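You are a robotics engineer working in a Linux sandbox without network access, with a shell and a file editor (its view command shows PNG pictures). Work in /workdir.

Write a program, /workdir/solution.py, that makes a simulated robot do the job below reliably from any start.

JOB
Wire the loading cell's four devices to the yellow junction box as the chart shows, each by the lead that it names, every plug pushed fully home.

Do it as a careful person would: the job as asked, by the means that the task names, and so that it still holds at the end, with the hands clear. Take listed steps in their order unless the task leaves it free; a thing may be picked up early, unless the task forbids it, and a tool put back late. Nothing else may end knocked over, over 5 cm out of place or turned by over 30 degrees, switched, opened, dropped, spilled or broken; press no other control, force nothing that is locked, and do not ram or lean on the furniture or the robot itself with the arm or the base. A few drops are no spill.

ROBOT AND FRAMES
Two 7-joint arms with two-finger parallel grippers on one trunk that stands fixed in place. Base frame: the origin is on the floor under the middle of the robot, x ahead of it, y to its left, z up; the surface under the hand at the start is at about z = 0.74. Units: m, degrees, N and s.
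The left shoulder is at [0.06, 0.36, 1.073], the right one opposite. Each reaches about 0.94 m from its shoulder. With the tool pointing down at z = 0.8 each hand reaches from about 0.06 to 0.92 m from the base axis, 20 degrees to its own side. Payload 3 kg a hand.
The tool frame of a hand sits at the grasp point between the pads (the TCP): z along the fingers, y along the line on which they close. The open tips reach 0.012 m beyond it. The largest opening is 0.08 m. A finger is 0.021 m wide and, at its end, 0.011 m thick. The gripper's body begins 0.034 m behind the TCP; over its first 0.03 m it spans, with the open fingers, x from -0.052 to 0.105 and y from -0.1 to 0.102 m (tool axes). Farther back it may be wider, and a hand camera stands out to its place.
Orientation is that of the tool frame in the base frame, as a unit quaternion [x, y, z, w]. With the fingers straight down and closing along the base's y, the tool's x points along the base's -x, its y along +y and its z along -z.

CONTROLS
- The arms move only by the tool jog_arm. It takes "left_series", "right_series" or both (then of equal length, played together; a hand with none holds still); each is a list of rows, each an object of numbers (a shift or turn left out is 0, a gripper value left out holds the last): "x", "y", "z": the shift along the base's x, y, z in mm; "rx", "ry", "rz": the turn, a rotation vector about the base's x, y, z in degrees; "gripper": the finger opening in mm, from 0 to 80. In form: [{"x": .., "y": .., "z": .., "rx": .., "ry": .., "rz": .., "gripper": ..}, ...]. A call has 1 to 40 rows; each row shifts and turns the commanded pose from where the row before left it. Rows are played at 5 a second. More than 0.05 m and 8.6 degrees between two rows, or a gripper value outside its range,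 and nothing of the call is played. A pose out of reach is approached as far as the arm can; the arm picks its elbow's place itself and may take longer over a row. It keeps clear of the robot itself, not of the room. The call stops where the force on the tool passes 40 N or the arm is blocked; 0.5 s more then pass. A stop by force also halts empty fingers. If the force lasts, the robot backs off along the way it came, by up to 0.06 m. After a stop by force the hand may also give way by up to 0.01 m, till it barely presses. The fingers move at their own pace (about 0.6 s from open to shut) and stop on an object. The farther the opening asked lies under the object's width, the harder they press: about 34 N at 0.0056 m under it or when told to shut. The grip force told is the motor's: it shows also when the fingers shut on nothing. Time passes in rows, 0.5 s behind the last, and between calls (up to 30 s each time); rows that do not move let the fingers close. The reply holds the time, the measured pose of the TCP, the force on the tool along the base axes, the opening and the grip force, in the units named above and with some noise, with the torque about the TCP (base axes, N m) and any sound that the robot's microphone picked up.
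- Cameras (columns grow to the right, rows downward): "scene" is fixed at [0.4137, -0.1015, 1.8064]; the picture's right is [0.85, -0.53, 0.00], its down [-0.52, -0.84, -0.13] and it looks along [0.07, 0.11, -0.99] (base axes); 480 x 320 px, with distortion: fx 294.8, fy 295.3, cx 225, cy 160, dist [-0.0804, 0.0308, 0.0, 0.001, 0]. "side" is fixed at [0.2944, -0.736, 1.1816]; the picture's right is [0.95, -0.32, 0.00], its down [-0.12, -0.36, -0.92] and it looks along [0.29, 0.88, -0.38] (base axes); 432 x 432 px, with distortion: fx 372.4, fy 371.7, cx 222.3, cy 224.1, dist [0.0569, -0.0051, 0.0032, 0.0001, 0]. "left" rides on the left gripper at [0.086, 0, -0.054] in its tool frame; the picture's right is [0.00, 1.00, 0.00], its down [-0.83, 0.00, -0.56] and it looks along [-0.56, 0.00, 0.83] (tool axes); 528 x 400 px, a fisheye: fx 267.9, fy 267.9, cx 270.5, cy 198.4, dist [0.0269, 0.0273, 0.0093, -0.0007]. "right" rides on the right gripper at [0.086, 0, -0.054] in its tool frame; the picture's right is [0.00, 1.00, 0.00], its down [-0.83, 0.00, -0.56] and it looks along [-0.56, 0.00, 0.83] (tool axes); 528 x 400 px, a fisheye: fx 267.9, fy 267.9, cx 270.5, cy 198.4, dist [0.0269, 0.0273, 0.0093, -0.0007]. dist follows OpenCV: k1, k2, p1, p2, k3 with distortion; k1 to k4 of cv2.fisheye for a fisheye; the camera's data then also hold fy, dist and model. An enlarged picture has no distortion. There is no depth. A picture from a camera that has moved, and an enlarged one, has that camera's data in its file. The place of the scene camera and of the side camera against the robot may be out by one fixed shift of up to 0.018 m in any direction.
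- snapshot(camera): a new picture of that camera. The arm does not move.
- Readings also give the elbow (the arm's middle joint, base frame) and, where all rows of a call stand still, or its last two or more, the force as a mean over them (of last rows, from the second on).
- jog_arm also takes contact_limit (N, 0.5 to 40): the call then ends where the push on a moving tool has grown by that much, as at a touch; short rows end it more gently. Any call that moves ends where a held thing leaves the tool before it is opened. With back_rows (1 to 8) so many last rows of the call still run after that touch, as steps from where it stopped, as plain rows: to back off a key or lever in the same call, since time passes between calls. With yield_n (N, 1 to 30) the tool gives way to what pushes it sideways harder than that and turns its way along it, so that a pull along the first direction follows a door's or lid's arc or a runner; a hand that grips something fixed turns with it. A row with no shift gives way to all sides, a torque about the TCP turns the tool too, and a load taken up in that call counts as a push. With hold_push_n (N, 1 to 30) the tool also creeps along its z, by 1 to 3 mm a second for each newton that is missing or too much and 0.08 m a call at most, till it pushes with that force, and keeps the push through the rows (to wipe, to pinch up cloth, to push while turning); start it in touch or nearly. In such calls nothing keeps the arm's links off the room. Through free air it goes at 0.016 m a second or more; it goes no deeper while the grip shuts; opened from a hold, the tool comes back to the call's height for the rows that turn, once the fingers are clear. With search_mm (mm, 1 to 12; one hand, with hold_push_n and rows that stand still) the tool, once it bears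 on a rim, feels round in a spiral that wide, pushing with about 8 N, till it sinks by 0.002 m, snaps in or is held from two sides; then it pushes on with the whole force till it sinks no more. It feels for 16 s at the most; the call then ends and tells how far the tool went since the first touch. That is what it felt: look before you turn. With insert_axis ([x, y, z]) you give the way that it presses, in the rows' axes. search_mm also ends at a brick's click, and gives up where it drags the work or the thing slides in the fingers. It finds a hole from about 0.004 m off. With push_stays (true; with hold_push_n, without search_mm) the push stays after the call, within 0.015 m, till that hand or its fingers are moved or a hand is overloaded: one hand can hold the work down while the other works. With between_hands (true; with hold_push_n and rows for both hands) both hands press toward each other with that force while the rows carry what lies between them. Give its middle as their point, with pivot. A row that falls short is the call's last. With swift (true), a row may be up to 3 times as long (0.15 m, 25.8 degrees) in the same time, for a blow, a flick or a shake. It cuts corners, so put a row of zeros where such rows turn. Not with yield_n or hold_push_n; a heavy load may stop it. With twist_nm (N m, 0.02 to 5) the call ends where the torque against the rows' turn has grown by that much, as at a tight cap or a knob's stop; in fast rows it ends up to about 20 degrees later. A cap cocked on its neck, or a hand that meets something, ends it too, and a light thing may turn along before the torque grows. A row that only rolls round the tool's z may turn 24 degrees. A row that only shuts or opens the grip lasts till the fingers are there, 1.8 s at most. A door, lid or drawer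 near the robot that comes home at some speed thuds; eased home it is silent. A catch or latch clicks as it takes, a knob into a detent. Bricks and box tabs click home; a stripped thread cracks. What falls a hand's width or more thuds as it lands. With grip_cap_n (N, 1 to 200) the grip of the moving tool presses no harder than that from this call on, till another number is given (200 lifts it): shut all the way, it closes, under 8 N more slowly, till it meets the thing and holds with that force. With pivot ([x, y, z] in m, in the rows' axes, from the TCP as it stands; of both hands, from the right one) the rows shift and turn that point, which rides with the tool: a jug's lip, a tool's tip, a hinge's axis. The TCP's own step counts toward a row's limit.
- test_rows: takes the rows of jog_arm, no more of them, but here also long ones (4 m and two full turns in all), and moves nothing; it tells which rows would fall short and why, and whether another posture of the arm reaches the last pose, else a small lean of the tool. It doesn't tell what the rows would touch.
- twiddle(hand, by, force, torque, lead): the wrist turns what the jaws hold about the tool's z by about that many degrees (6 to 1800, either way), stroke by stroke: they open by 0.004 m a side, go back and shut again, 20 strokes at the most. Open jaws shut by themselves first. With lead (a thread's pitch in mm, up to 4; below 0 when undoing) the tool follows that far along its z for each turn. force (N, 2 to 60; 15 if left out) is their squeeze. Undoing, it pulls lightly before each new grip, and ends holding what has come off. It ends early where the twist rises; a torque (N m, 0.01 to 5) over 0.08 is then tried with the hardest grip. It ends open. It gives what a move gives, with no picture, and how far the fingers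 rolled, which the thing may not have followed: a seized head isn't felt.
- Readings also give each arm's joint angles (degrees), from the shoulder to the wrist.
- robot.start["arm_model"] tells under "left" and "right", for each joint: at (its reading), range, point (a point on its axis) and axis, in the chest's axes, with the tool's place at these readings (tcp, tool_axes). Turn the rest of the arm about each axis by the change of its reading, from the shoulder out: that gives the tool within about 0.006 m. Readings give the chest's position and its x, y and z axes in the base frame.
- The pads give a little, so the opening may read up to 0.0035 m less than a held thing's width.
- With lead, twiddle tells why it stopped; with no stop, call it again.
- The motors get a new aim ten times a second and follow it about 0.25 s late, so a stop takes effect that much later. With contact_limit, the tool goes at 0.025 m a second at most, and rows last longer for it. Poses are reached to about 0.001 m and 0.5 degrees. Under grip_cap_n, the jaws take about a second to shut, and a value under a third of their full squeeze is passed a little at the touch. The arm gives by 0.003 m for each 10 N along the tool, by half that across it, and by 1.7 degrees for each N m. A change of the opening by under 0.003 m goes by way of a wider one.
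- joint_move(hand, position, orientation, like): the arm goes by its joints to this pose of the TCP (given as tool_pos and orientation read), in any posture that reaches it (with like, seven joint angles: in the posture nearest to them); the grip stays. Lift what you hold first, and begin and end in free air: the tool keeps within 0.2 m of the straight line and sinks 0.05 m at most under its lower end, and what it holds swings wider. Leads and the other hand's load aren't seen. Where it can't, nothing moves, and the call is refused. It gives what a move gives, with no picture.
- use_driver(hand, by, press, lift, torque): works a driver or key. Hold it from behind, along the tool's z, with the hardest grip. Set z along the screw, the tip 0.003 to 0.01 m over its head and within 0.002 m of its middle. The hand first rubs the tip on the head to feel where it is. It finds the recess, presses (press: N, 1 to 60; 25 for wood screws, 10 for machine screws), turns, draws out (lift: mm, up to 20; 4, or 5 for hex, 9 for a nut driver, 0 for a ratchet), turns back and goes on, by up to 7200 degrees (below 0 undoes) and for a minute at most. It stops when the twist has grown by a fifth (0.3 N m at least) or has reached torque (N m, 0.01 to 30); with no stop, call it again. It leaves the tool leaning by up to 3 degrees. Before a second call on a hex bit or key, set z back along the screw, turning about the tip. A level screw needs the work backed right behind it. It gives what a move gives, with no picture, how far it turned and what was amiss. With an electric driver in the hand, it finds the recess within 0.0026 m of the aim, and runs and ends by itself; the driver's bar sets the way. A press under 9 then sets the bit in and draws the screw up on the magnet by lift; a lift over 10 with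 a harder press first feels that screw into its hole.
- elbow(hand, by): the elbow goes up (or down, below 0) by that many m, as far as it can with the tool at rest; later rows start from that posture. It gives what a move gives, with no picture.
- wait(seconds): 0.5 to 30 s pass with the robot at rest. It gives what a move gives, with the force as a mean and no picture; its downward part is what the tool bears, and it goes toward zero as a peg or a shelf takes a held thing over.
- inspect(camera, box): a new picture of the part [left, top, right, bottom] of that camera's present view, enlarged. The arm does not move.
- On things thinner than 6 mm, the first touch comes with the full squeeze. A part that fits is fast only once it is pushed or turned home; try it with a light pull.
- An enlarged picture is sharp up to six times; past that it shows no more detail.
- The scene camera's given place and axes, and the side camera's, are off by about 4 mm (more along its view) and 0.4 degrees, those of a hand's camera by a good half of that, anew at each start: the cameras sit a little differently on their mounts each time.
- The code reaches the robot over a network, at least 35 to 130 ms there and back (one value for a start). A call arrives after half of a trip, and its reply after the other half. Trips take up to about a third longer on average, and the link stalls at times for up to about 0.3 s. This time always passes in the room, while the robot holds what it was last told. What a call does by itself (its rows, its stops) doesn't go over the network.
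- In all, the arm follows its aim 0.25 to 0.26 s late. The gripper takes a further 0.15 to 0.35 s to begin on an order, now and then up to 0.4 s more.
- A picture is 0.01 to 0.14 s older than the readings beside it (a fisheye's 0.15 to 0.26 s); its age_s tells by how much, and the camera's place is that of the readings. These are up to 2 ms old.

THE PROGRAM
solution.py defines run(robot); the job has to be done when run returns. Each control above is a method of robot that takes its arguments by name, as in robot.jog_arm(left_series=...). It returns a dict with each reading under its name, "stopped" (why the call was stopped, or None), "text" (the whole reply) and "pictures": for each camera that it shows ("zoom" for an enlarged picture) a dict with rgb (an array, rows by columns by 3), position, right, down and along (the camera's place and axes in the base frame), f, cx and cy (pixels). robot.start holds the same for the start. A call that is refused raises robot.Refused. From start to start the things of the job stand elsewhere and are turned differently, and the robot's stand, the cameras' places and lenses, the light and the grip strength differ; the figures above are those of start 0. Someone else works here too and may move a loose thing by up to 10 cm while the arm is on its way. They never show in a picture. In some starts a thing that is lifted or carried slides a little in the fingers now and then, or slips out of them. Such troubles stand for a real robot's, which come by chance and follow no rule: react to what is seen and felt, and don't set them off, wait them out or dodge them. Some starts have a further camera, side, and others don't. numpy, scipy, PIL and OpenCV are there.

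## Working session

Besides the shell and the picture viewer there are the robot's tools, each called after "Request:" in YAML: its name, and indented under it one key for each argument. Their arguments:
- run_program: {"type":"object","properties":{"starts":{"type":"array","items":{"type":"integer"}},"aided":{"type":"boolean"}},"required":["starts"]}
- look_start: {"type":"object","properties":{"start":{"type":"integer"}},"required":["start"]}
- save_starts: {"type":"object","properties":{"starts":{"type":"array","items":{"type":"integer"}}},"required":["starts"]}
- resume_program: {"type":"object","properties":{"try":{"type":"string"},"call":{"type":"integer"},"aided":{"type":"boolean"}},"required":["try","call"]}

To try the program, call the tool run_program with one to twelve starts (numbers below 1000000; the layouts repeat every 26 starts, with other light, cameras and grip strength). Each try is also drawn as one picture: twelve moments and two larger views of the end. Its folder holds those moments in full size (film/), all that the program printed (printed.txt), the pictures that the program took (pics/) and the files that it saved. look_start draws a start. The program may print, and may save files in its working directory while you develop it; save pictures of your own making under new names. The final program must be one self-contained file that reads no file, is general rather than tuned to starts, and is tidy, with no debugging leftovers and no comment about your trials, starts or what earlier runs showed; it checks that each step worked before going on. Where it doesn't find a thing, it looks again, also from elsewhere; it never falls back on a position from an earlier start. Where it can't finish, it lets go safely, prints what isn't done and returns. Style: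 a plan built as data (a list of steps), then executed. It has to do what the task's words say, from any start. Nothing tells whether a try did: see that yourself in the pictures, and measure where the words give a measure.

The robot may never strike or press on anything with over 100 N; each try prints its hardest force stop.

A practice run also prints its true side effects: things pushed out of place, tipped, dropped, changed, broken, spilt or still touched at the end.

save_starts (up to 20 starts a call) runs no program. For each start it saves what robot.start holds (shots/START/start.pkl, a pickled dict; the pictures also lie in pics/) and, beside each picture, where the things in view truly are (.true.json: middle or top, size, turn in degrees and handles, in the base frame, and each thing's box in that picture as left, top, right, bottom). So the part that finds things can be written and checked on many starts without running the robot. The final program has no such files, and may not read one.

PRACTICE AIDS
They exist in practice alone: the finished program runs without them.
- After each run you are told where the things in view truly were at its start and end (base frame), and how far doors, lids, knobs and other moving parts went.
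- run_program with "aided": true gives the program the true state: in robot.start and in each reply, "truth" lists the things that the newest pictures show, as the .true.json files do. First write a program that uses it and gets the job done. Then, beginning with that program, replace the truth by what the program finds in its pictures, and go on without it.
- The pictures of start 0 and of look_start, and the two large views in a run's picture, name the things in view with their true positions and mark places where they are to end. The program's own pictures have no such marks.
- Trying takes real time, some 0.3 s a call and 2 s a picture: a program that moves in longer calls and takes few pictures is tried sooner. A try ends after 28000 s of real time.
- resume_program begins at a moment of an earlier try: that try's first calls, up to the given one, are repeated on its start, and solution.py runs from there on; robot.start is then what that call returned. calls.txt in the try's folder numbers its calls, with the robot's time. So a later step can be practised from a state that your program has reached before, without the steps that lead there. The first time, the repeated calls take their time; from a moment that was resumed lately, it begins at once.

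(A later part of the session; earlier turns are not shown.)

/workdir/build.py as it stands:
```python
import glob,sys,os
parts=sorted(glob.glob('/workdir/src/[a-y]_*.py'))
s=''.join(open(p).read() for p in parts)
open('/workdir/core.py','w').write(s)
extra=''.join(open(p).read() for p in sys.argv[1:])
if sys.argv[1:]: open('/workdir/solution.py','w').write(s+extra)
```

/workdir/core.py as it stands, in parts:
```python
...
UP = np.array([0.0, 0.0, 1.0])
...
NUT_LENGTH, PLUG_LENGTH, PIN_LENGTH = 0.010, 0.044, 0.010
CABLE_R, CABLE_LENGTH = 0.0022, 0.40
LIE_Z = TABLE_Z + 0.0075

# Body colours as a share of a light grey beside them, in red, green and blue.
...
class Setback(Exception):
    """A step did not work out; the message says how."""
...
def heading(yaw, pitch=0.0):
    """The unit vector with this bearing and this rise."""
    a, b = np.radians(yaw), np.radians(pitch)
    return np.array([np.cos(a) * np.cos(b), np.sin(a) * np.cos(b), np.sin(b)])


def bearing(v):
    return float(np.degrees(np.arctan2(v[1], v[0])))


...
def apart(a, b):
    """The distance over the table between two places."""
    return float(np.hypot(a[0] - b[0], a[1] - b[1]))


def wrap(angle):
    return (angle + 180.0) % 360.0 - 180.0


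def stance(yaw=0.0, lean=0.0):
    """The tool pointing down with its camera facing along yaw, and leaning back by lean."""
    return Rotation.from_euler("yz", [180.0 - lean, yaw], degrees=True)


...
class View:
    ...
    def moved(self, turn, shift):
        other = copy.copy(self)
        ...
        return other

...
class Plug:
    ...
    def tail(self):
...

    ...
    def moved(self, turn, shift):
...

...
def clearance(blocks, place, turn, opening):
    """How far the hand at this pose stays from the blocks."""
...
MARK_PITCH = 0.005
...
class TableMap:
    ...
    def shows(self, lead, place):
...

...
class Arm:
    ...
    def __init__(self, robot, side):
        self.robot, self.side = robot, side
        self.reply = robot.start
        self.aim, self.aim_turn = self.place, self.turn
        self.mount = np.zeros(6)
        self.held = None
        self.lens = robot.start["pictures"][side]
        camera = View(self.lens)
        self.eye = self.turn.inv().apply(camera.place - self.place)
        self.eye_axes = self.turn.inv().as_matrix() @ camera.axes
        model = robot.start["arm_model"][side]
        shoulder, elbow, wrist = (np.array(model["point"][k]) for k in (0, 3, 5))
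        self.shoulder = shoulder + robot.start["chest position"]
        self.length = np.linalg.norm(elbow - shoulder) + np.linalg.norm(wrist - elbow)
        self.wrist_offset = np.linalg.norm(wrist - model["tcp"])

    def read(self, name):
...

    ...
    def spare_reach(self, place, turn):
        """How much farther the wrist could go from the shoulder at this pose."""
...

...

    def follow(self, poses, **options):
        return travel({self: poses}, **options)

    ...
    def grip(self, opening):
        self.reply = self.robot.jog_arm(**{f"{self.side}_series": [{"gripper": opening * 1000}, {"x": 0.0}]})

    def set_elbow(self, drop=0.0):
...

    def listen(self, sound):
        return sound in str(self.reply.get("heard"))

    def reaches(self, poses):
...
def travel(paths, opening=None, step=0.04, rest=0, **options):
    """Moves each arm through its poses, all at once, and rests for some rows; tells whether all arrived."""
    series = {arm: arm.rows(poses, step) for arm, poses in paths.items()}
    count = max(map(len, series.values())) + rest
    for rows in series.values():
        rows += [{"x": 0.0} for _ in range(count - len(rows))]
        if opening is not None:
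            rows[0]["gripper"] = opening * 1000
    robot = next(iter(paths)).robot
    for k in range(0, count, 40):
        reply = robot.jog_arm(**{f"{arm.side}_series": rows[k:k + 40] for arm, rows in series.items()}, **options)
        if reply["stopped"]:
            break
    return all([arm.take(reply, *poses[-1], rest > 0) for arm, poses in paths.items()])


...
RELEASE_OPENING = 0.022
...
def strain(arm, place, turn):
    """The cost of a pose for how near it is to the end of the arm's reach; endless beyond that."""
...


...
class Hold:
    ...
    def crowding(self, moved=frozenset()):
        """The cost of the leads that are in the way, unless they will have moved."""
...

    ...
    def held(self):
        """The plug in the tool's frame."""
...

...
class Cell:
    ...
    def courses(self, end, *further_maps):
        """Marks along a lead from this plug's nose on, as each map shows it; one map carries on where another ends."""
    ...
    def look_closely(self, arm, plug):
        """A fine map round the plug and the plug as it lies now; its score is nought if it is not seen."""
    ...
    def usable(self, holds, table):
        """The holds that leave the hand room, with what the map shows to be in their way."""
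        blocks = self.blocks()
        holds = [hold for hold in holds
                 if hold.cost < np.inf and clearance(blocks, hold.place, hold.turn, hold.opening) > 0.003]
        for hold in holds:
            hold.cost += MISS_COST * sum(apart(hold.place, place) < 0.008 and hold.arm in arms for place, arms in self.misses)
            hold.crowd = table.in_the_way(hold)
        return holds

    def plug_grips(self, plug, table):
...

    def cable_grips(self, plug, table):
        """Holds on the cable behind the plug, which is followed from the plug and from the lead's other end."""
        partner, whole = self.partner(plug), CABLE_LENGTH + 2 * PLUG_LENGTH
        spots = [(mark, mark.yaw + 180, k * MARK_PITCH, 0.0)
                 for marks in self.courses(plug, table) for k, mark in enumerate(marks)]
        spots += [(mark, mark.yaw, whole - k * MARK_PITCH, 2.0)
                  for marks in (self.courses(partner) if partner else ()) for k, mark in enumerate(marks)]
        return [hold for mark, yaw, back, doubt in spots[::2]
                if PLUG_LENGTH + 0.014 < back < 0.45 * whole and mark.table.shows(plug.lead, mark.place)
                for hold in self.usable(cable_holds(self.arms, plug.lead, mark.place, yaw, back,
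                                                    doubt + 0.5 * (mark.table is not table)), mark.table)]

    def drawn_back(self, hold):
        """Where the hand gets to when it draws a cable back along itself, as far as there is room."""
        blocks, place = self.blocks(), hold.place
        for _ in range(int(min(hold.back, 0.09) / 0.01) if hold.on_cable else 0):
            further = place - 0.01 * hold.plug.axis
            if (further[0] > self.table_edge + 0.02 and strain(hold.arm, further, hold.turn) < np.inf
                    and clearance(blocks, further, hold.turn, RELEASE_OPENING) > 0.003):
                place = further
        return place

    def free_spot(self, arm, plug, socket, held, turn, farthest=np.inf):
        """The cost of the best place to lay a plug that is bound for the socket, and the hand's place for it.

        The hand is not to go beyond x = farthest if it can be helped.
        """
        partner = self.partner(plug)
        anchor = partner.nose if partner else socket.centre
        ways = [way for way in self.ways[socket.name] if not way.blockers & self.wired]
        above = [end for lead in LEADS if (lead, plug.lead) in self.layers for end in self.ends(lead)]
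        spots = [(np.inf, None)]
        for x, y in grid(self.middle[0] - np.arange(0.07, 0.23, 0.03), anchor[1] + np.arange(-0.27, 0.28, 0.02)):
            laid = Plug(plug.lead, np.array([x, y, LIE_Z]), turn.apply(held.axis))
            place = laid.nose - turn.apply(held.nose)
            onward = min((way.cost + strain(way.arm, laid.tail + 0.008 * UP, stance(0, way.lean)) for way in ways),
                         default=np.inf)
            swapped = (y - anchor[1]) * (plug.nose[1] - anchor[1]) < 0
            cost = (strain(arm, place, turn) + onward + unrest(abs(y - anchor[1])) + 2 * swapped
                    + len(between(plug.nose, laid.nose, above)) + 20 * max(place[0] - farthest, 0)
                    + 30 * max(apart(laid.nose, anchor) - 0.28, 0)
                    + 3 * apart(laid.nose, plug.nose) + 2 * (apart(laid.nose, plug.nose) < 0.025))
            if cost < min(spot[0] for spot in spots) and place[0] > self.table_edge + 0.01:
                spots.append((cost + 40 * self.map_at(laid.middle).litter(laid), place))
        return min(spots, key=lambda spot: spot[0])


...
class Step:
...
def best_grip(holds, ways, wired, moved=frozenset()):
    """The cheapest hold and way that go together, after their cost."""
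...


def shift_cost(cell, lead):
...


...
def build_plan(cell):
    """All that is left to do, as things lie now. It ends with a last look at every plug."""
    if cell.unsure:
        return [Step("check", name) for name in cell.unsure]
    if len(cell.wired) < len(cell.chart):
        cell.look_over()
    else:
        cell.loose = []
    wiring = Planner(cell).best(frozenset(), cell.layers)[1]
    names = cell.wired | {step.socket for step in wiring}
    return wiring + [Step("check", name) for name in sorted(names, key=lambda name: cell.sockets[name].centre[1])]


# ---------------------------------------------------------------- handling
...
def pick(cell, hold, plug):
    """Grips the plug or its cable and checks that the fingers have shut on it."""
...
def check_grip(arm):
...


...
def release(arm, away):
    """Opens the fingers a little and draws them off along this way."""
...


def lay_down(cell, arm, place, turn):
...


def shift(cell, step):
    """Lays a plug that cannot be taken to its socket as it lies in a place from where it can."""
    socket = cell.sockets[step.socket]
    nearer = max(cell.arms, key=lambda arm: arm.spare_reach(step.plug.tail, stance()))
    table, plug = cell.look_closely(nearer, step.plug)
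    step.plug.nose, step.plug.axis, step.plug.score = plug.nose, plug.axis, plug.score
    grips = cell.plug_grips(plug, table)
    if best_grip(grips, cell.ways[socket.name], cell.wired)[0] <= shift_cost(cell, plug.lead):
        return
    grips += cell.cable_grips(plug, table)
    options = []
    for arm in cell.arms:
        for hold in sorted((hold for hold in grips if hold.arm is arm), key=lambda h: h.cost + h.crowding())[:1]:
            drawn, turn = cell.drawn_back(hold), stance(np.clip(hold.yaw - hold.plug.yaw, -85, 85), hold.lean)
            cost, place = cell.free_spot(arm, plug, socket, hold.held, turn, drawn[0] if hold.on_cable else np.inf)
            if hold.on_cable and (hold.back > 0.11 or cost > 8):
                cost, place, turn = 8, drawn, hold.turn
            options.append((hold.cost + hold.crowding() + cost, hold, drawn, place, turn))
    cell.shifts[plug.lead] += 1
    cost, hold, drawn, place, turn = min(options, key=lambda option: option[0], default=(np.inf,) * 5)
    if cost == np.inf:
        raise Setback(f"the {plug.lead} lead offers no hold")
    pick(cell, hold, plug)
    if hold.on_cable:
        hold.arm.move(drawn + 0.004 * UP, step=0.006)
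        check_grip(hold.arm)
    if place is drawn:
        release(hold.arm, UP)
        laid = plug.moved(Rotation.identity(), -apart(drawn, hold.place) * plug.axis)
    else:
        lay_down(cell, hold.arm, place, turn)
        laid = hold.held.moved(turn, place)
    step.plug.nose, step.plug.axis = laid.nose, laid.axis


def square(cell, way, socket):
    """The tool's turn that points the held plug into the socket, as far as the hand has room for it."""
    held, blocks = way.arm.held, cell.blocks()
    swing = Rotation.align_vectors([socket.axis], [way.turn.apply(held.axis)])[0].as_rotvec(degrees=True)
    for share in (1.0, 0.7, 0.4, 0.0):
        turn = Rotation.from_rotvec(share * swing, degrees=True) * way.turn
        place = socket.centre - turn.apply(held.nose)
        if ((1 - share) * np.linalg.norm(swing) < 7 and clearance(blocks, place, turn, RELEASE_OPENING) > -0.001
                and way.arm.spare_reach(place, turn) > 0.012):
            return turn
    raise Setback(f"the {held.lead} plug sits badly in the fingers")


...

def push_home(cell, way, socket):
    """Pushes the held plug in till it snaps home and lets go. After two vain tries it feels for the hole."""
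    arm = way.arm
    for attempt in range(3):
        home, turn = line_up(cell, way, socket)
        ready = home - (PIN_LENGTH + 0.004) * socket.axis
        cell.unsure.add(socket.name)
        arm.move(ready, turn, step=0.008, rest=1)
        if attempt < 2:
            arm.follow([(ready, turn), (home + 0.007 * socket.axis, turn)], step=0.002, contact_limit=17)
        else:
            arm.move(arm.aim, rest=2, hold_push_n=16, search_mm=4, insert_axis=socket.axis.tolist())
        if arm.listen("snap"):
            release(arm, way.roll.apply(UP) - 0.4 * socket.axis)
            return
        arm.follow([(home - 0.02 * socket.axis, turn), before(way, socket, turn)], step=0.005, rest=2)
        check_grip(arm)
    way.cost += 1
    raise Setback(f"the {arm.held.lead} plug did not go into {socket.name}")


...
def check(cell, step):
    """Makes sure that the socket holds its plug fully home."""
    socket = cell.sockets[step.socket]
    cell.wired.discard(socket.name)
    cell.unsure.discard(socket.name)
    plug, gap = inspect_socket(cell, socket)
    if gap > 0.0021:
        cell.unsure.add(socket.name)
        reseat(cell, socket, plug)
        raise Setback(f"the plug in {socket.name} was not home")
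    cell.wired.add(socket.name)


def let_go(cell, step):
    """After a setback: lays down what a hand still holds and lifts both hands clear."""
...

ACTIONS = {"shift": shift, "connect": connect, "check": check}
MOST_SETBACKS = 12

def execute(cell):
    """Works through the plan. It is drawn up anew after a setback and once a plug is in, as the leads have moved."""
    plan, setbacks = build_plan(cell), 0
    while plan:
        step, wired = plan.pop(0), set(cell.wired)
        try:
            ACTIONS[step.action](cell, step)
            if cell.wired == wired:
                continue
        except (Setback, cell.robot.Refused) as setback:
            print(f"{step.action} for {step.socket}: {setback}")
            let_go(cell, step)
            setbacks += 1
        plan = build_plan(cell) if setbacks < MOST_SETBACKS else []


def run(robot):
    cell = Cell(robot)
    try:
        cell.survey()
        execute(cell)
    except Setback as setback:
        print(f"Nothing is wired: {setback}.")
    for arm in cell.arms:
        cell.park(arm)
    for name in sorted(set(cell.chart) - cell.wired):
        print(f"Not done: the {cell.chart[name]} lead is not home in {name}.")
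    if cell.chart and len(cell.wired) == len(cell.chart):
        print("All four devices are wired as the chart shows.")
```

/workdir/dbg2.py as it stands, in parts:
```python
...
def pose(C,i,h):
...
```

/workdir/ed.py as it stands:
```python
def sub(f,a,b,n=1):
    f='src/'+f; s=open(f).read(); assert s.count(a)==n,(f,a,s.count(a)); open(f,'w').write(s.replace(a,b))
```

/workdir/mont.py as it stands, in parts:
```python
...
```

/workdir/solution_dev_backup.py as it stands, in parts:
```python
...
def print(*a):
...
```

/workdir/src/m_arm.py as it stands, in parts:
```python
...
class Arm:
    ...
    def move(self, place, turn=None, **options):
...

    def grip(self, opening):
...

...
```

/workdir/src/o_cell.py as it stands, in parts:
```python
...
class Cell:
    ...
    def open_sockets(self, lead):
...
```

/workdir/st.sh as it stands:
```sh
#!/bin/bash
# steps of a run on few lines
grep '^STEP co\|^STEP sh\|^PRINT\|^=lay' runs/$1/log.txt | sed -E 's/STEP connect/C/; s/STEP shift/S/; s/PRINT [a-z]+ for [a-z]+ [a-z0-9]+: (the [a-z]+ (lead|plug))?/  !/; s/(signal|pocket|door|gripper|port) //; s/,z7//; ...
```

```bash
cd /workdir && python3 - <<'E'
from ed import sub
sub('a_head.py','''CABLE_R, CABLE_LENGTH = 0.0022, 0.40
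''','''CABLE_R, CABLE_LENGTH = 0.0022, 0.40
LEAD_LENGTH = CABLE_LENGTH + 2 * PLUG_LENGTH
''')
sub('m_arm.py','''        self.held = None
        self.lens''','''        self.held, self.sounds = None, ""
        self.lens''')
sub('m_arm.py','''        self.reply = self.robot.jog_arm(**{f"{self.side}_series": [{"gripper": opening * 1000}, {"x": 0.0}]})
''','''        self.reply = self.jog(**{f"{self.side}_series": [{"gripper": opening * 1000}, {"x": 0.0}]})
''')
sub('m_arm.py','''    def follow(self, poses, **options):''','''    def jog(self, **arguments):
        reply = self.robot.jog_arm(**arguments)
        self.sounds += str(reply.get("heard", ""))
        return reply

    def follow(self, poses, **options):''')
sub('m_arm.py','''    def listen(self, sound):
        return sound in str(self.reply.get("heard"))
''','''    def heard(self, sound):
        """Whether the sound came up during this arm's moves since this was last asked."""
        sounds, self.sounds = self.sounds, self.sounds.replace(sound, "")
        return sound in sounds
''')
sub('m_arm.py','''    robot = next(iter(paths)).robot
    for k in range(0, count, 40):
        reply = robot.jog_arm(**''','''    jog = next(iter(paths)).jog
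    for k in range(0, count, 40):
        reply = jog(**''')
sub('q_actions.py','''arm.listen("snap")''','''arm.heard("snap")''')
sub('o_cell.py','''        holds = [hold for hold in holds
                 if hold.cost < np.inf and clearance(blocks, hold.place, hold.turn, hold.opening) > 0.003]''',
'''        holds = [hold for hold in holds if hold.cost < np.inf and hold.place[0] > self.table_edge + 0.012
                 and clearance(blocks, hold.place, hold.turn, hold.opening) > 0.003]''')
sub('o_cell.py','''        partner, whole = self.partner(plug), CABLE_LENGTH + 2 * PLUG_LENGTH
        spots = [(mark, mark.yaw + 180, k * MARK_PITCH, 0.0)
                 for marks in self.courses(plug, table) for k, mark in enumerate(marks)]
        spots += [(mark, mark.yaw, whole - k * MARK_PITCH, 2.0)
                  for marks in (self.courses(partner) if partner else ()) for k, mark in enumerate(marks)]
        return [hold for mark, yaw, back, doubt in spots[::2]
                if PLUG_LENGTH + 0.014 < back < 0.45 * whole and mark.table.shows(plug.lead, mark.place)
''','''        partner, farthest = self.partner(plug), (0.45 if plug.score else 0.75) * LEAD_LENGTH
        spots = [(mark, mark.yaw, LEAD_LENGTH - k * MARK_PITCH, 2.0)
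                 for marks in (self.courses(partner) if partner else ()) for k, mark in enumerate(marks)]
        if plug.score or not partner or not partner.score and not partner.raised:
            spots += [(mark, mark.yaw + 180, k * MARK_PITCH, 0.0)
                      for marks in self.courses(plug, table) for k, mark in enumerate(marks)]
        return [hold for mark, yaw, back, doubt in spots[::2]
                if PLUG_LENGTH + 0.014 < back < farthest and mark.table.shows(plug.lead, mark.place)
''')
s=open('src/o_cell.py').read()
a=s.index('    def drawn_back(self, hold):'); b=s.index('    def free_spot(')
s=s[:a]+'''    def drag_path(self, hold, plug, socket):
        """The poses through which a held cable is dragged to free its plug, as far as there is room.

        It is drawn back along itself. If the plug hangs over the table's edge, the cable is swung round
        the wired end toward the plug's socket instead, which hauls it up.
        """
        partner, blocks = self.partner(plug), self.blocks()
        if partner and partner.raised and not plug.score and plug.tail[0] < self.table_edge + 0.015:
            start, radius = bearing(hold.place - partner.tail), apart(hold.place, partner.tail)
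            swing = wrap(100 * np.sign(socket.centre[1] - partner.nose[1]) - start)
            poses = [(partner.tail + 0.025 * UP + (0.94 - 0.2 * t) * radius * heading(start + t * swing),
                      stance(hold.yaw + t * swing, hold.lean)) for t in np.linspace(0, 1, 12)]
        else:
            poses = [(hold.place + 0.004 * UP - length * hold.plug.axis, hold.turn)
                     for length in np.arange(0.01, min(hold.back, 0.095), 0.01)]

        def has_room(pose):
            return (pose[0][0] > self.table_edge + 0.012 and strain(hold.arm, *pose) < np.inf
                    and clearance(blocks, *pose, RELEASE_OPENING) > 0.003)

        return [(hold.place + 0.004 * UP, hold.turn), *itertools.takewhile(has_room, poses)]

'''+s[b:]
open('src/o_cell.py','w').write(s)
sub('o_cell.py','''        anchor = partner.nose if partner else socket.centre
''','''        anchor = partner.nose if partner else socket.centre
        leash = 0.85 * (LEAD_LENGTH - PLUG_LENGTH - np.linalg.norm(held.nose))
''')
sub('o_cell.py','''+ 30 * max(apart(laid.nose, anchor) - 0.28, 0)''','''+ 30 * max(apart(laid.nose, anchor) - 0.28, apart(place, anchor) - leash, 0)''')
s=open('src/q_actions.py').read()
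a=s.index('def shift(cell, step):'); b=s.index('def square(')
s=s[:a]+'''def shift(cell, step):
    """Lays a plug that cannot be taken to its socket as it lies in a place from where it can."""
    socket = cell.sockets[step.socket]
    nearer = max(cell.arms, key=lambda arm: arm.spare_reach(step.plug.tail, stance()))
    table, plug = cell.look_closely(nearer, step.plug)
    step.plug.nose, step.plug.axis, step.plug.score = plug.nose, plug.axis, plug.score
    grips = cell.plug_grips(plug, table)
    if best_grip(grips, cell.ways[socket.name], cell.wired)[0] <= shift_cost(cell, plug.lead):
        return False
    grips += cell.cable_grips(plug, table)
    options = []
    for arm in cell.arms:
        for hold in sorted((hold for hold in grips if hold.arm is arm), key=lambda h: h.cost + h.crowding())[:1]:
            drag = cell.drag_path(hold, plug, socket) if hold.on_cable else []
            turn = stance(np.clip(hold.yaw - hold.plug.yaw, -85, 85), hold.lean)
            cost, place = cell.free_spot(arm, plug, socket, hold.held, turn, drag[-1][0][0] if drag else np.inf)
            if drag and (hold.back > 0.11 or cost > 8):
                cost, place = 10 - 20 * apart(drag[-1][0], hold.place), None
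            options.append((hold.cost + hold.crowding() + cost, hold, drag, place, turn))
    cell.shifts[plug.lead] += 1
    cost, hold, drag, place, turn = min(options, key=lambda option: option[0], default=(np.inf,) * 5)
    if cost == np.inf:
        raise Setback(f"the {plug.lead} lead offers no hold")
    pick(cell, hold, plug)
    if drag:
        hold.arm.follow(drag, step=0.006)
        check_grip(hold.arm)
    if place is None:
        release(hold.arm, UP)
        return True
    lay_down(cell, hold.arm, place, turn)
    laid = hold.held.moved(turn, place)
    step.plug.nose, step.plug.axis = laid.nose, laid.axis
    return False


'''+s[b:]
a=s.index('ACTIONS = {'); b=s.index('def run(robot):')
s=s[:a]+'''# Each action tells whether it has moved the leads so that the plan has to be drawn up anew.
ACTIONS = {"shift": shift, "connect": connect, "check": check}
MOST_PLANS = 30


def execute(cell, plan):
    """Works through the plan till a step calls for a new one. Tells whether it came to the end."""
    for step in plan:
        try:
            if ACTIONS[step.action](cell, step):
                return False
        except (Setback, cell.robot.Refused) as setback:
            print(f"{step.action} for {step.socket}: {setback}")
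            let_go(cell, step)
            return False
    return True


'''+s[b:]
open('src/q_actions.py','w').write(s)
sub('q_actions.py','''        execute(cell)
''','''        for _ in range(MOST_PLANS):
            if execute(cell, build_plan(cell)):
                break
''')
sub('q_actions.py','''    push_home(cell, way, socket)


def inspect_socket''','''    push_home(cell, way, socket)
    return False


def inspect_socket''')
sub('q_actions.py','''    socket = cell.sockets[step.socket]
    cell.wired.discard(socket.name)
''','''    socket, last_in_doubt = cell.sockets[step.socket], cell.unsure == {step.socket}
    cell.wired.discard(socket.name)
''')
sub('q_actions.py','''    cell.wired.add(socket.name)
''','''    cell.wired.add(socket.name)
    return last_in_doubt
''')
sub('p_plan.py','''    """All that is left to do, as things lie now. It ends with a last look at every plug."""
    if cell.unsure:
        return [Step("check", name) for name in cell.unsure]
''','''    """All that is left to do, as things lie now. It ends with a last look at every plug.

    Sockets that are in doubt come first, and all are in doubt once a plug has been heard to pop out.
    """
    def checks(names):
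        return [Step("check", name) for name in sorted(names, key=lambda name: cell.sockets[name].centre[1])]

    if any([arm.heard("pop") for arm in cell.arms]):
        cell.unsure |= cell.wired
    if cell.unsure:
        return checks(cell.unsure)
''')
sub('p_plan.py','''    names = cell.wired | {step.socket for step in wiring}
    return wiring + [Step("check", name) for name in sorted(names, key=lambda name: cell.sockets[name].centre[1])]
''','''    return wiring + checks(cell.wired | {step.socket for step in wiring})
''')
E
python3 build.py; grep -n "listen\|drawn_back" core.py; python3 -c "import core"
```

```text
(no output)
```

```bash
cd /workdir && python3 - <<'E'
from ed import sub
sub('m_arm.py','''        self.held, self.sounds = None, ""''','''        self.held, self.heard_pop = None, False''')
sub('m_arm.py','''        self.sounds += str(reply.get("heard", ""))
''','''        self.heard_pop |= "pop" in str(reply.get("heard"))
''')
sub('m_arm.py','''    def heard(self, sound):
        """Whether the sound came up during this arm's moves since this was last asked."""
        sounds, self.sounds = self.sounds, self.sounds.replace(sound, "")
        return sound in sounds
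''','''    def heard(self, sound):
        return sound in str(self.reply.get("heard"))
''')
sub('p_plan.py','''    if any([arm.heard("pop") for arm in cell.arms]):
        cell.unsure |= cell.wired
''','''    for arm in cell.arms:
        if arm.heard_pop:
            cell.unsure |= cell.wired
            arm.heard_pop = False
''')
sub('o_cell.py','''if plug.score or not partner or not partner.score and not partner.raised:''','''if plug.score or not partner:''')
E
cat > dev_hang.py <<'E'

_hung=set(); _connect=ACTIONS['connect']
def _hang(cell,step):
    lead=step.plug.lead
    if lead in _hung or len(cell.open_sockets(lead))!=1: return _connect(cell,step)
    _hung.add(lead)
    partner=cell.partner(step.plug); side=np.sign(step.plug.nose[1]-partner.nose[1])
    arm=cell.arms[0 if side>0 else 1]
    table,plug=cell.look_closely(arm,step.plug)
    holds=[h for h in cell.plug_grips(plug,table) if h.arm is arm]
    if not holds: return _connect(cell,step)
    hold=min(holds,key=lambda h:h.cost+h.crowding())
    pick(cell,hold,plug)
    P=[(np.r_[partner.nose[:2]+r*heading(side*a)[:2],0.79],stance(side*y,hold.lean)) for r,a,y in ((0.30,125,80),(0.36,150,120),(0.39,165,125))]
    arm.follow([(hold.place+0.03*UP,hold.turn)]+P,step=0.012,rest=2)
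    arm.held=None; arm.grip(0.04); arm.move(arm.aim+0.15*UP,stance(side*60))
    raise Setback('HUNG')
ACTIONS['connect']=_hang
E
python3 build.py && python3 build.py dev_rec.py dev_run.py dev_hang.py && python3 -c "import solution"
```

```text
(no output)
```

Request:
run_program:
  starts: [43,45]
  aided: true

```text
start 43: the program ran to its end; ended at 922 s after 577 calls; force stops 0; side effects: none; picture: runs/023_start43/film.png
truly, at the start (base frame, m): black lead middle [0.509, 0.195, 0.743]; black plug middle [0.637, 0.255, 0.747], turned -96.0 degrees; black plug middle [0.623, 0.111, 0.747], turned -95.0 degrees; yellow lead middle [0.399, 0.254, 0.738]; yellow plug middle [0.482, 0.369, 0.748], turned -66.0 degrees; yellow plug middle [0.54, 0.233, 0.748], turned -68.0 degrees; blue lead middle [0.456, -0.136, 0.744]; blue plug middle [0.6, -0.153, 0.747], turned -69.0 degrees; blue plug middle [0.536, -0.02, 0.747], turned -65.0 degrees; green lead middle [0.466, -0.002, 0.743]; green plug middle [0.572, -0.093, 0.747], turned -94.0 degrees; green plug middle [0.601, 0.051, 0.747], turned -100.0 degrees; wiring chart middle [0.93, 0.1, 0.873], turned -84.0 degrees
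truly, at the end (base frame, m): black lead middle [0.626, 0.289, 0.804]; black plug middle [0.703, 0.425, 0.782], turned 90.0 degrees; black plug middle [0.703, 0.163, 0.782], turned -90.0 degrees; yellow lead middle [0.655, 0.231, 0.773]; yellow plug middle [0.703, 0.315, 0.781], turned 89.0 degrees; yellow plug middle [0.703, 0.079, 0.782], turned -90.0 degrees; blue lead middle [0.591, 0.002, 0.759]; blue plug middle [0.703, -0.115, 0.782], turned -90.0 degrees; blue plug middle [0.703, 0.121, 0.782], turned -90.0 degrees; green lead middle [0.589, -0.114, 0.759]; green plug middle [0.703, -0.225, 0.782], turned -90.0 degrees; green plug middle [0.703, -0.005, 0.782], turned -90.0 degrees
8 setbacks; ['All four devices are wired as the chart shows.']

start 45: the program ran to its end; ended at 813 s after 483 calls; force stops 0; side effects: none; picture: runs/023_start45/film.png
truly, at the start (base frame, m): black lead middle [0.487, 0.181, 0.743]; black plug middle [0.583, 0.286, 0.747], turned -73.0 degrees; black plug middle [0.625, 0.148, 0.747], turned -73.0 degrees; yellow lead middle [0.524, 0.457, 0.743]; yellow plug middle [0.665, 0.473, 0.747], turned -114.0 degrees; yellow plug middle [0.607, 0.342, 0.747], turned -114.0 degrees; blue lead middle [0.461, -0.275, 0.743]; blue plug middle [0.602, -0.258, 0.747], turned -53.0 degrees; blue plug middle [0.514, -0.143, 0.747], turned -53.0 degrees; green lead middle [0.543, -0.04, 0.743]; green plug middle [0.657, -0.125, 0.747], turned -96.0 degrees; green plug middle [0.672, 0.018, 0.747], turned -96.0 degrees
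truly, at the end (base frame, m): black lead middle [0.596, 0.294, 0.759]; black plug middle [0.703, 0.425, 0.782], turned -89.0 degrees; black plug middle [0.703, 0.163, 0.782], turned -90.0 degrees; yellow lead middle [0.592, 0.196, 0.759]; yellow plug middle [0.703, 0.315, 0.782], turned -90.0 degrees; yellow plug middle [0.703, 0.079, 0.782], turned -90.0 degrees; blue lead middle [0.591, -0.001, 0.759]; blue plug middle [0.703, -0.115, 0.782], turned -91.0 degrees; blue plug middle [0.703, 0.12, 0.782], turned -89.0 degrees; green lead middle [0.598, -0.105, 0.761]; green plug middle [0.703, -0.225, 0.782], turned -90.0 degrees; green plug middle [0.703, -0.005, 0.782], turned -91.0 degrees
6 setbacks; ['All four devices are wired as the chart shows.']
```

```bash
cd /workdir && ./st.sh 023_start43 70; ./st.sh 023_start45 70; python3 ov.py "[]" runs/023_start43 && python3 -c "
import cv2; a=cv2.imread('tmp/a.png'); cv2.imwrite('tmp/a.png',cv2.resize(a,None,fx=0.85,fy=0.85,interpolation=cv2.INTER_AREA))"
```

```text
C 2 bla(-79,8 y-6 s0.82) #30;C valve blu(-102,-245 y21 s0.92) #56; !HUNG;S 3 blu(-357,-197 y164 s0.00) #112;C beacon gre(-129,-197 y-12 s0.92) #134; !HUNG;S 6 gre(-317,-60 y96 s0.66) #181; >[-245. -15
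5. -29.];C 6 gre(-160,-155 y-0 s0.75) #200;C 3 blu(-223,24 y75 s0.85) #225;C 4 yel(-141,161 y30 s0.89) #252; !HUNG;S sensor bla(-318,192 y90 s0.00) #307; !HUNG;S switch yel(-186,-44 y-13 s0.00) #355; 
! has something under the fingers;S sensor bla(-355,66 y149 s0.00) #380; ! has something under the fingers;S sensor bla(-355,69 y147 s0.00) #405; ! has something under the fingers;S sensor bla(-313,10
0 y84 s0.00) #429;S switch yel(-317,74 y89 s0.00) #457; ! has something under the fingers;S switch yel(-344,42 y128 s0.00) #482;C sensor bla(-241,282 y159 s0.89) #503;C switch yel(-318,106 y-168 s0.90
) #529;PRINT All four devices are wired as the chart shows.;
C 4 yel(-97,233 y-24 s0.90) #30; ! sits badly in the fingers; >[-96. 115. -14.];C 4 yel(-65,115 y3 s0.84) #55; !HUNG;C switch yel(-111,271 y54 s0.92) #101; ! has something under the fingers;S switch y
el(-111,272 y54 s0.91) #119; >[-190. 129. -28.];C switch yel(-130,129 y-0 s0.75) #137;C sensor bla(-77,52 y15 s0.78) #168; ! slipped or was held back;S sensor bla(-128,179 y12 s0.00) #197; >[-300. 187
. -28.];C sensor bla(-220,187 y0 s0.69) #216;C 2 bla(-89,50 y-39 s0.79) #245;C 3 blu(-192,-231 y39 s0.95) #271;S valve blu(-52,-327 y-57 s0.89) #297; >[-150. -169. -25.]; !HUNG;S valve blu(-343,-23 y-
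126 s0.00) #342;C valve blu(-222,-236 y-81 s0.97) #364;C beacon gre(-66,-154 y18 s0.87) #391;S 6 gre(-59,-53 y150 s0.55) #418; !HUNG;C 6 gre(-290,-92 y87 s0.89) #442;PRINT All four devices are wired a
s the chart shows.;
```

View /workdir/tmp/a.png

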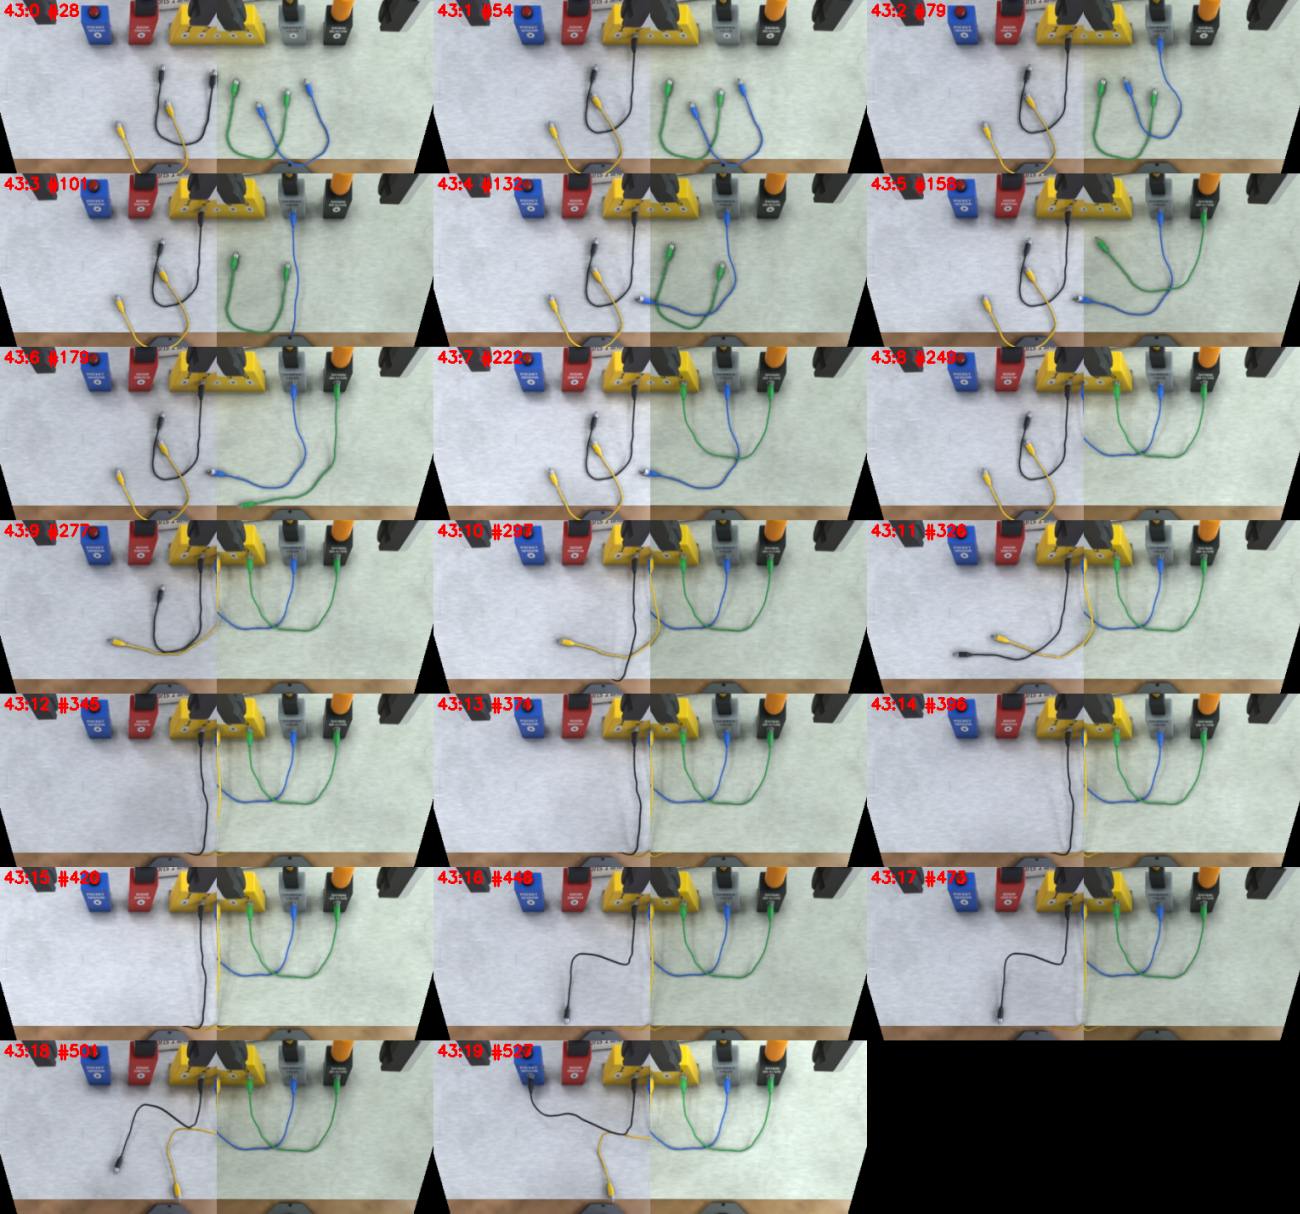

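```bash
cd /workdir && python3 build.py dev_rec.py dev_run.py && cat src/b_view.py src/c_sockets.py src/c_the_chart.py
```

```text
# ---------------------------------------------------------------- pictures

class View:
    """An enlarged, undistorted picture with its camera's pose, put right by the mount's known error."""

    def __init__(self, picture, mount=None):
        self.rgb = np.asarray(picture["rgb"], np.float32)
        self.f, self.centre = float(picture["f"]), np.array([picture["cx"], picture["cy"]], float)
        self.told_place = np.array(picture["position"], float)
        self.told_axes = Rotation.from_matrix(np.array([picture[k] for k in ("right", "down", "along")]).T).as_matrix()
        self.correct(np.zeros(6) if mount is None else mount)

    def correct(self, mount):
        """mount: the camera's true shift (m) and turn (rad) in its own axes."""
        self.place = self.told_place + self.told_axes @ mount[:3]
        self.axes = self.told_axes @ Rotation.from_rotvec(mount[3:]).as_matrix()

    def moved(self, turn, shift):
        other = copy.copy(self)
        other.place, other.axes = turn.apply(self.place) + shift, turn.as_matrix() @ self.axes
        return other

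    def project(self, points):
        q = (np.asarray(points, float) - self.place) @ self.axes
        return q[..., :2] / np.maximum(q[..., 2:], 1e-4) * self.f + self.centre

    def depth(self, points):
        return (np.asarray(points, float) - self.place) @ self.axes[:, 2]

    def rays(self, pixels):
        xy = (np.asarray(pixels, float) - self.centre) / self.f
        return np.concatenate([xy, np.ones_like(xy[..., :1])], -1) @ self.axes.T

    def on_plane(self, pixels, point, normal):
        rays = self.rays(pixels)
        return self.place + rays * (np.dot(point - self.place, normal) / (rays @ normal))[..., None]

    def holds(self, points, margin=0.0):
        uv = self.project(points)
        limit = np.array(self.rgb.shape[1::-1]) - 1 - margin
        return np.all((uv >= margin) & (uv <= limit), -1) & (self.depth(points) > 0.01)

    def sample(self, pixels, image=None):
        """Colours at a two-dimensional array of pixel places."""
        pixels = np.asarray(pixels, np.float32)
        return cv2.remap(self.rgb if image is None else image, pixels[..., 0], pixels[..., 1], cv2.INTER_LINEAR,
                         borderMode=cv2.BORDER_REPLICATE)

    def colours(self, points):
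        return self.sample(self.project(points))


def peak_offset(values):
    """For each row of values, the column of its highest value, to a fraction."""
    k = np.clip(values.argmax(1), 1, values.shape[1] - 2)
    a, b, c = (values[np.arange(len(k)), k + d] for d in (-1, 0, 1))
    return k + np.clip(0.5 * (a - c) / np.minimum(a - 2 * b + c, -1e-6), -0.5, 0.5)


# ---------------------------------------------------------------- sockets

@dataclass
class Socket:
    name: str
    paint: str
    centre: np.ndarray
    yaw: float = 0.0

    @property
    def axis(self):
        """The way in."""
        return heading(self.yaw)

    def ring(self, radii, count, centre=None):
        """Points on the face round the hole: count bearings by the given radii."""
        a = np.linspace(0, 2 * np.pi, count, endpoint=False)
        spokes = np.outer(np.cos(a), heading(self.yaw + 90)) + np.outer(np.sin(a), UP)
        return (self.centre if centre is None else centre) + spokes[:, None] * np.asarray(radii)[None, :, None]


def disc_scores(view, centres, yaw, rim=0.63 * DISC_R):
    """How much the picture looks like a dark hole in a plain light disc at each of a grid of centres."""
    grey = cv2.GaussianBlur(view.rgb.mean(2), (0, 0), 0.6)
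    probe = Socket("", "", np.zeros(3), yaw)
    hole = np.mean([view.sample(view.project(centres + d), grey) for d in probe.ring([0.4 * HOLE_R], 4)[:, 0]], 0)
    disc = np.array([view.sample(view.project(centres + d), grey) for d in probe.ring([rim], 10)[:, 0]])
    low, high = disc.min(0), disc.max(0)
    return (low - hole - (high - low)) / (high + 10.0) * view.holds(centres, 8)


def face_colour(view, socket):
    """The colour beside and below a disc as a share of the disc's own, and how much it varies there."""
    disc = np.median(view.colours(socket.ring([0.63 * DISC_R], 16))[:, 0], 0) + 1.0
    beside = view.colours(socket.ring([1.35 * DISC_R], 16))[[0, 8, 9, 10, 11, 12, 13, 14, 15], 0] / disc
    colour = np.median(beside, 0)
    return colour, float(np.abs(beside - colour).max(1).mean())


def spot_sockets(view):
    """All likely sockets in a view from afar, as (score, socket)."""
    xs, ys = np.arange(0.45, 1.0, 0.001), np.arange(-0.65, 0.65, 0.001)
    centres = np.stack(np.broadcast_arrays(xs[:, None], ys[None, :], SOCKET_Z), -1)
    score = disc_scores(view, centres, 0.0)
    spots = []
    for i, j in zip(*np.nonzero((score == ndimage.maximum_filter(score, 15)) & (score > 0.08))):
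        socket = Socket("", "", centres[i, j].copy())
        colour, spread = face_colour(view, socket)
        if spread < 0.1 and colour.min() < 0.88:
            socket.paint = paint_of(colour, list(DEVICES) + ["yellow"])
            spots.append((float(score[i, j]), socket))
    return sorted(spots, key=lambda spot: -spot[0])


def find_sockets(views):
    """The box's ports, counted from its left end, and the devices' sockets, as far as the views show them."""
    spots = sorted((spot for view in views for spot in spot_sockets(view)), key=lambda spot: -spot[0])
    ports = []
    for _, socket in spots:
        if socket.paint == "yellow" and all(np.linalg.norm(socket.centre - p) > PORT_PITCH / 2 for p in ports):
            ports.append(socket.centre)
    for a, b in itertools.permutations(ports, 2):
        if a[1] > b[1] and abs(np.linalg.norm(b - a) - (PORTS - 1) * PORT_PITCH) < 0.015:
            row = np.linspace(a, b, PORTS)
            if all(min(np.linalg.norm(p - q) for q in ports) < 0.012 for p in row):
                break
    else:
        return {}
    yaw = bearing(a - b) - 90
    found = {f"port {k + 1}": Socket(f"port {k + 1}", "yellow", p, yaw) for k, p in enumerate(row)}
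    for _, socket in spots:
        name = DEVICES.get(socket.paint)
        if name and name not in found and abs((socket.centre - a) @ heading(yaw)) < 0.07:
            found[name] = Socket(name, socket.paint, socket.centre, yaw)
    return found


def trace_rim(view, socket, radius):
    """The middle of the socket's disc or hole and points on its rim, sought near where the socket is expected.

    Both lie on the socket's face. None if it is not seen.
    """
    steps = np.arange(-0.008, 0.0081, 0.0004)
    centres = socket.centre + steps[:, None, None] * UP + steps[None, :, None] * heading(socket.yaw + 90)
    score = disc_scores(view, centres, socket.yaw, min(0.63 * DISC_R, 1.5 * radius))
    if score.max() < 0.15:
        return None
    centre = centres[score > 0.7 * score.max()].mean(0)
    radii = radius + np.linspace(-1, 1, 29) * min(0.0025, 0.5 * radius)
    spokes = socket.ring([1.0], 36, np.zeros(3))[:, 0]
    for _ in range(2):
        rings = socket.ring(radii, 36, centre)
        if not view.holds(rings, 1).all():
            return None
        colours = view.colours(rings)
        contrast = np.median(colours[:, :4], (0, 1)) - np.median(colours[:, -4:], (0, 1))
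        fall = -ndimage.gaussian_filter1d(colours @ unit(contrast), 2.0, 1, order=1, mode="nearest")
        reach = np.interp(peak_offset(fall), np.arange(len(radii)), radii)
        rim = centre + spokes * reach[:, None]
        good = fall.max(1) > 0.4 * np.median(fall.max(1))
        terms = np.c_[spokes @ heading(socket.yaw + 90), spokes[:, 2], np.ones(36)]
        for tolerance in (0.0012, 0.0006):
            fit = np.linalg.lstsq(terms[good], reach[good], rcond=None)[0]
            good &= np.abs(terms @ fit - reach) < tolerance
        if good.sum() < 24:
            return None
        centre = centre + fit[0] * heading(socket.yaw + 90) + fit[1] * UP
    return centre, rim[good]


def adjust_sockets(sockets, sightings):
    """Fits the sockets and both cameras' mount errors to (hand, view, socket name, rim pixels) sightings.

    Returns the mount errors. The ports share one face; a device's face is drawn weakly toward that bearing.
    """
    names, hands = list(sockets), list(HANDS)
    start = np.array([s.centre for s in sockets.values()])
    is_port = np.array([s.paint == "yellow" for s in sockets.values()])
    views = {id(view): (hand, view) for hand, view, _, _ in sightings}

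    def unpack(x):
        mounts = dict(zip(hands, x[:12].reshape(2, 6) * ([0.0025] * 3 + [0.004] * 3)))
        each = x[13:].reshape(-1, 4)
        centres = start + each[:, :3] * 0.02
        row = bearing(centres[is_port][0] - centres[is_port][-1]) - 90
        for hand, view in views.values():
            view.correct(mounts[hand])
        return mounts, DISC_R + x[12] * 0.0003, centres, row + each[:, 3] * np.where(is_port, 0.0, 2.0)

    def misfit(x):
        _, radius, centres, yaws = unpack(x)
        errors = [x]
        for _, view, name, rim in sightings:
            k = names.index(name)
            spokes = view.on_plane(rim, centres[k], heading(yaws[k])) - centres[k]
            scale = min(1.0, view.f / view.depth(centres[k]) / 1500.0)
            errors.append((np.linalg.norm(spokes, axis=1) - radius) * scale / 0.0002)
        return np.concatenate(errors)

    fit = least_squares(misfit, np.zeros(13 + 4 * len(names)))
    mounts, _, centres, yaws = unpack(fit.x)
    for socket, centre, yaw in zip(sockets.values(), centres, yaws):
        socket.centre, socket.yaw = centre, float(yaw)
    return mounts


# ---------------------------------------------------------------- the chart

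def glyph(ink):
    """The largest mark in a patch of ink, stretched to a fixed size for comparing."""
    labels, _ = ndimage.label(ink > 0.5 * ink.max())
    box = ndimage.find_objects(labels)[np.bincount(labels.ravel())[1:].argmax()]
    shape = cv2.GaussianBlur(cv2.resize(ink[box], (20, 28), interpolation=cv2.INTER_AREA), (0, 0), 1.2)
    return unit((shape - shape.mean()).ravel())


def read_digit(ink):
    """The port number that the ink shows, or None if it is not clear."""
    likeness = np.zeros(PORTS)
    for k, font, stroke in itertools.product(range(PORTS), (cv2.FONT_HERSHEY_SIMPLEX, cv2.FONT_HERSHEY_DUPLEX), (9, 14)):
        drawn = cv2.putText(np.zeros((120, 100), np.uint8), str(k + 1), (15, 95), font, 3.0, 255, stroke)
        likeness[k] = max(likeness[k], glyph(drawn.astype(np.float32)) @ glyph(ink))
    second, best = np.sort(likeness)[-2:]
    return int(likeness.argmax()) + 1 if best > 0.5 and best - second > 0.05 else None


def port_squares(view):
    """The middles of the chart's yellow squares in pixels, from its top row on. The picture is upside down."""
    red, green, blue = np.moveaxis(view.rgb, 2, 0)
    yellow = ndimage.binary_fill_holes((blue < 0.5 * green) & (green > 0.62 * red) & (red > green) & (red > 50))
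    disk = cv2.getStructuringElement(cv2.MORPH_ELLIPSE, (int(0.037 * view.f) | 1,) * 2)
    solid = cv2.morphologyEx(yellow.astype(np.uint8), cv2.MORPH_OPEN, disk)
    _, _, stats, centres = cv2.connectedComponentsWithStats(solid, connectivity=4)
    squares = [centre for centre, (x, _, w, h, area) in zip(centres[1:], stats[1:])
               if 0.65 < w / h < 1.6 and area > 0.6 * w * h and 0 < x < solid.shape[1] - w]
    for column in map(np.array, itertools.combinations(sorted(squares, key=lambda c: -c[1]), len(DEVICES))):
        gaps = np.diff(column, axis=0)
        if np.abs(gaps - gaps.mean(0)).max() < 0.2 * np.linalg.norm(gaps.mean(0)):
            return column
    return None


def read_row(view, square, down):
    """The device, the lead and the port of the chart's row that ends in this square; down leads to the next row."""
    lines = grid(np.arange(-0.2, 0.21, 0.025), np.radians(np.arange(-30, 30, 0.5)))
    ways = np.c_[np.cos(lines[:, 1]), np.sin(lines[:, 1])] * np.linalg.norm(down)
    rays = view.sample(square + lines[:, :1, None] * down + ways[:, None] * np.linspace(0.6, 2.9, 40)[:, None])
    paper = np.percentile(rays, 70, axis=(0, 1)) + 1.0
    inked = np.percentile(1 - (rays / paper).min(2), 10, axis=1)
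    on_line = inked >= 0.85 * inked.max()
    lead, left = paint_of(np.median(rays[on_line], (0, 1)) / paper, LEADS), ways[on_line].mean(0)

    def patch(across, along):
        return view.sample(square + np.reshape(across, (-1, 1, 1)) * down + np.reshape(along, (1, -1, 1)) * left) / paper

    along = np.arange(2.0, 6.5, 0.05)
    labelled = ndimage.maximum_filter1d(patch([-0.3, 0.28], along).min(2).max(0), 11) < 0.85
    if inked.max() < 0.3 or not labelled.any():
        return None
    margins = patch([-0.3, -0.25, 0.23, 0.28], along[labelled.argmax()] + np.linspace(0.1, 0.8, 15))
    device = DEVICES[paint_of(np.median(margins, (0, 1)), DEVICES)]

    field = patch(np.linspace(-0.4, 0.4, 48), np.linspace(0.33, -0.33, 40))[..., 0].astype(np.float32)
    port = read_digit(np.maximum(np.percentile(field, 80) - field, 1e-3))
    return port and (device, lead, f"port {port}")


def read_chart(view):
    """The lead that belongs in each socket, or None if the view does not show the whole chart clearly."""
    squares = port_squares(view)
    if squares is None:
        return None
    rows = [read_row(view, square, down) for square, down in zip(squares, np.gradient(squares, axis=0))]
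    if not all(rows) or any(len(set(column)) < len(rows) for column in zip(*rows)):
        return None
    return {socket: lead for device, lead, port in rows for socket in (device, port)}
```

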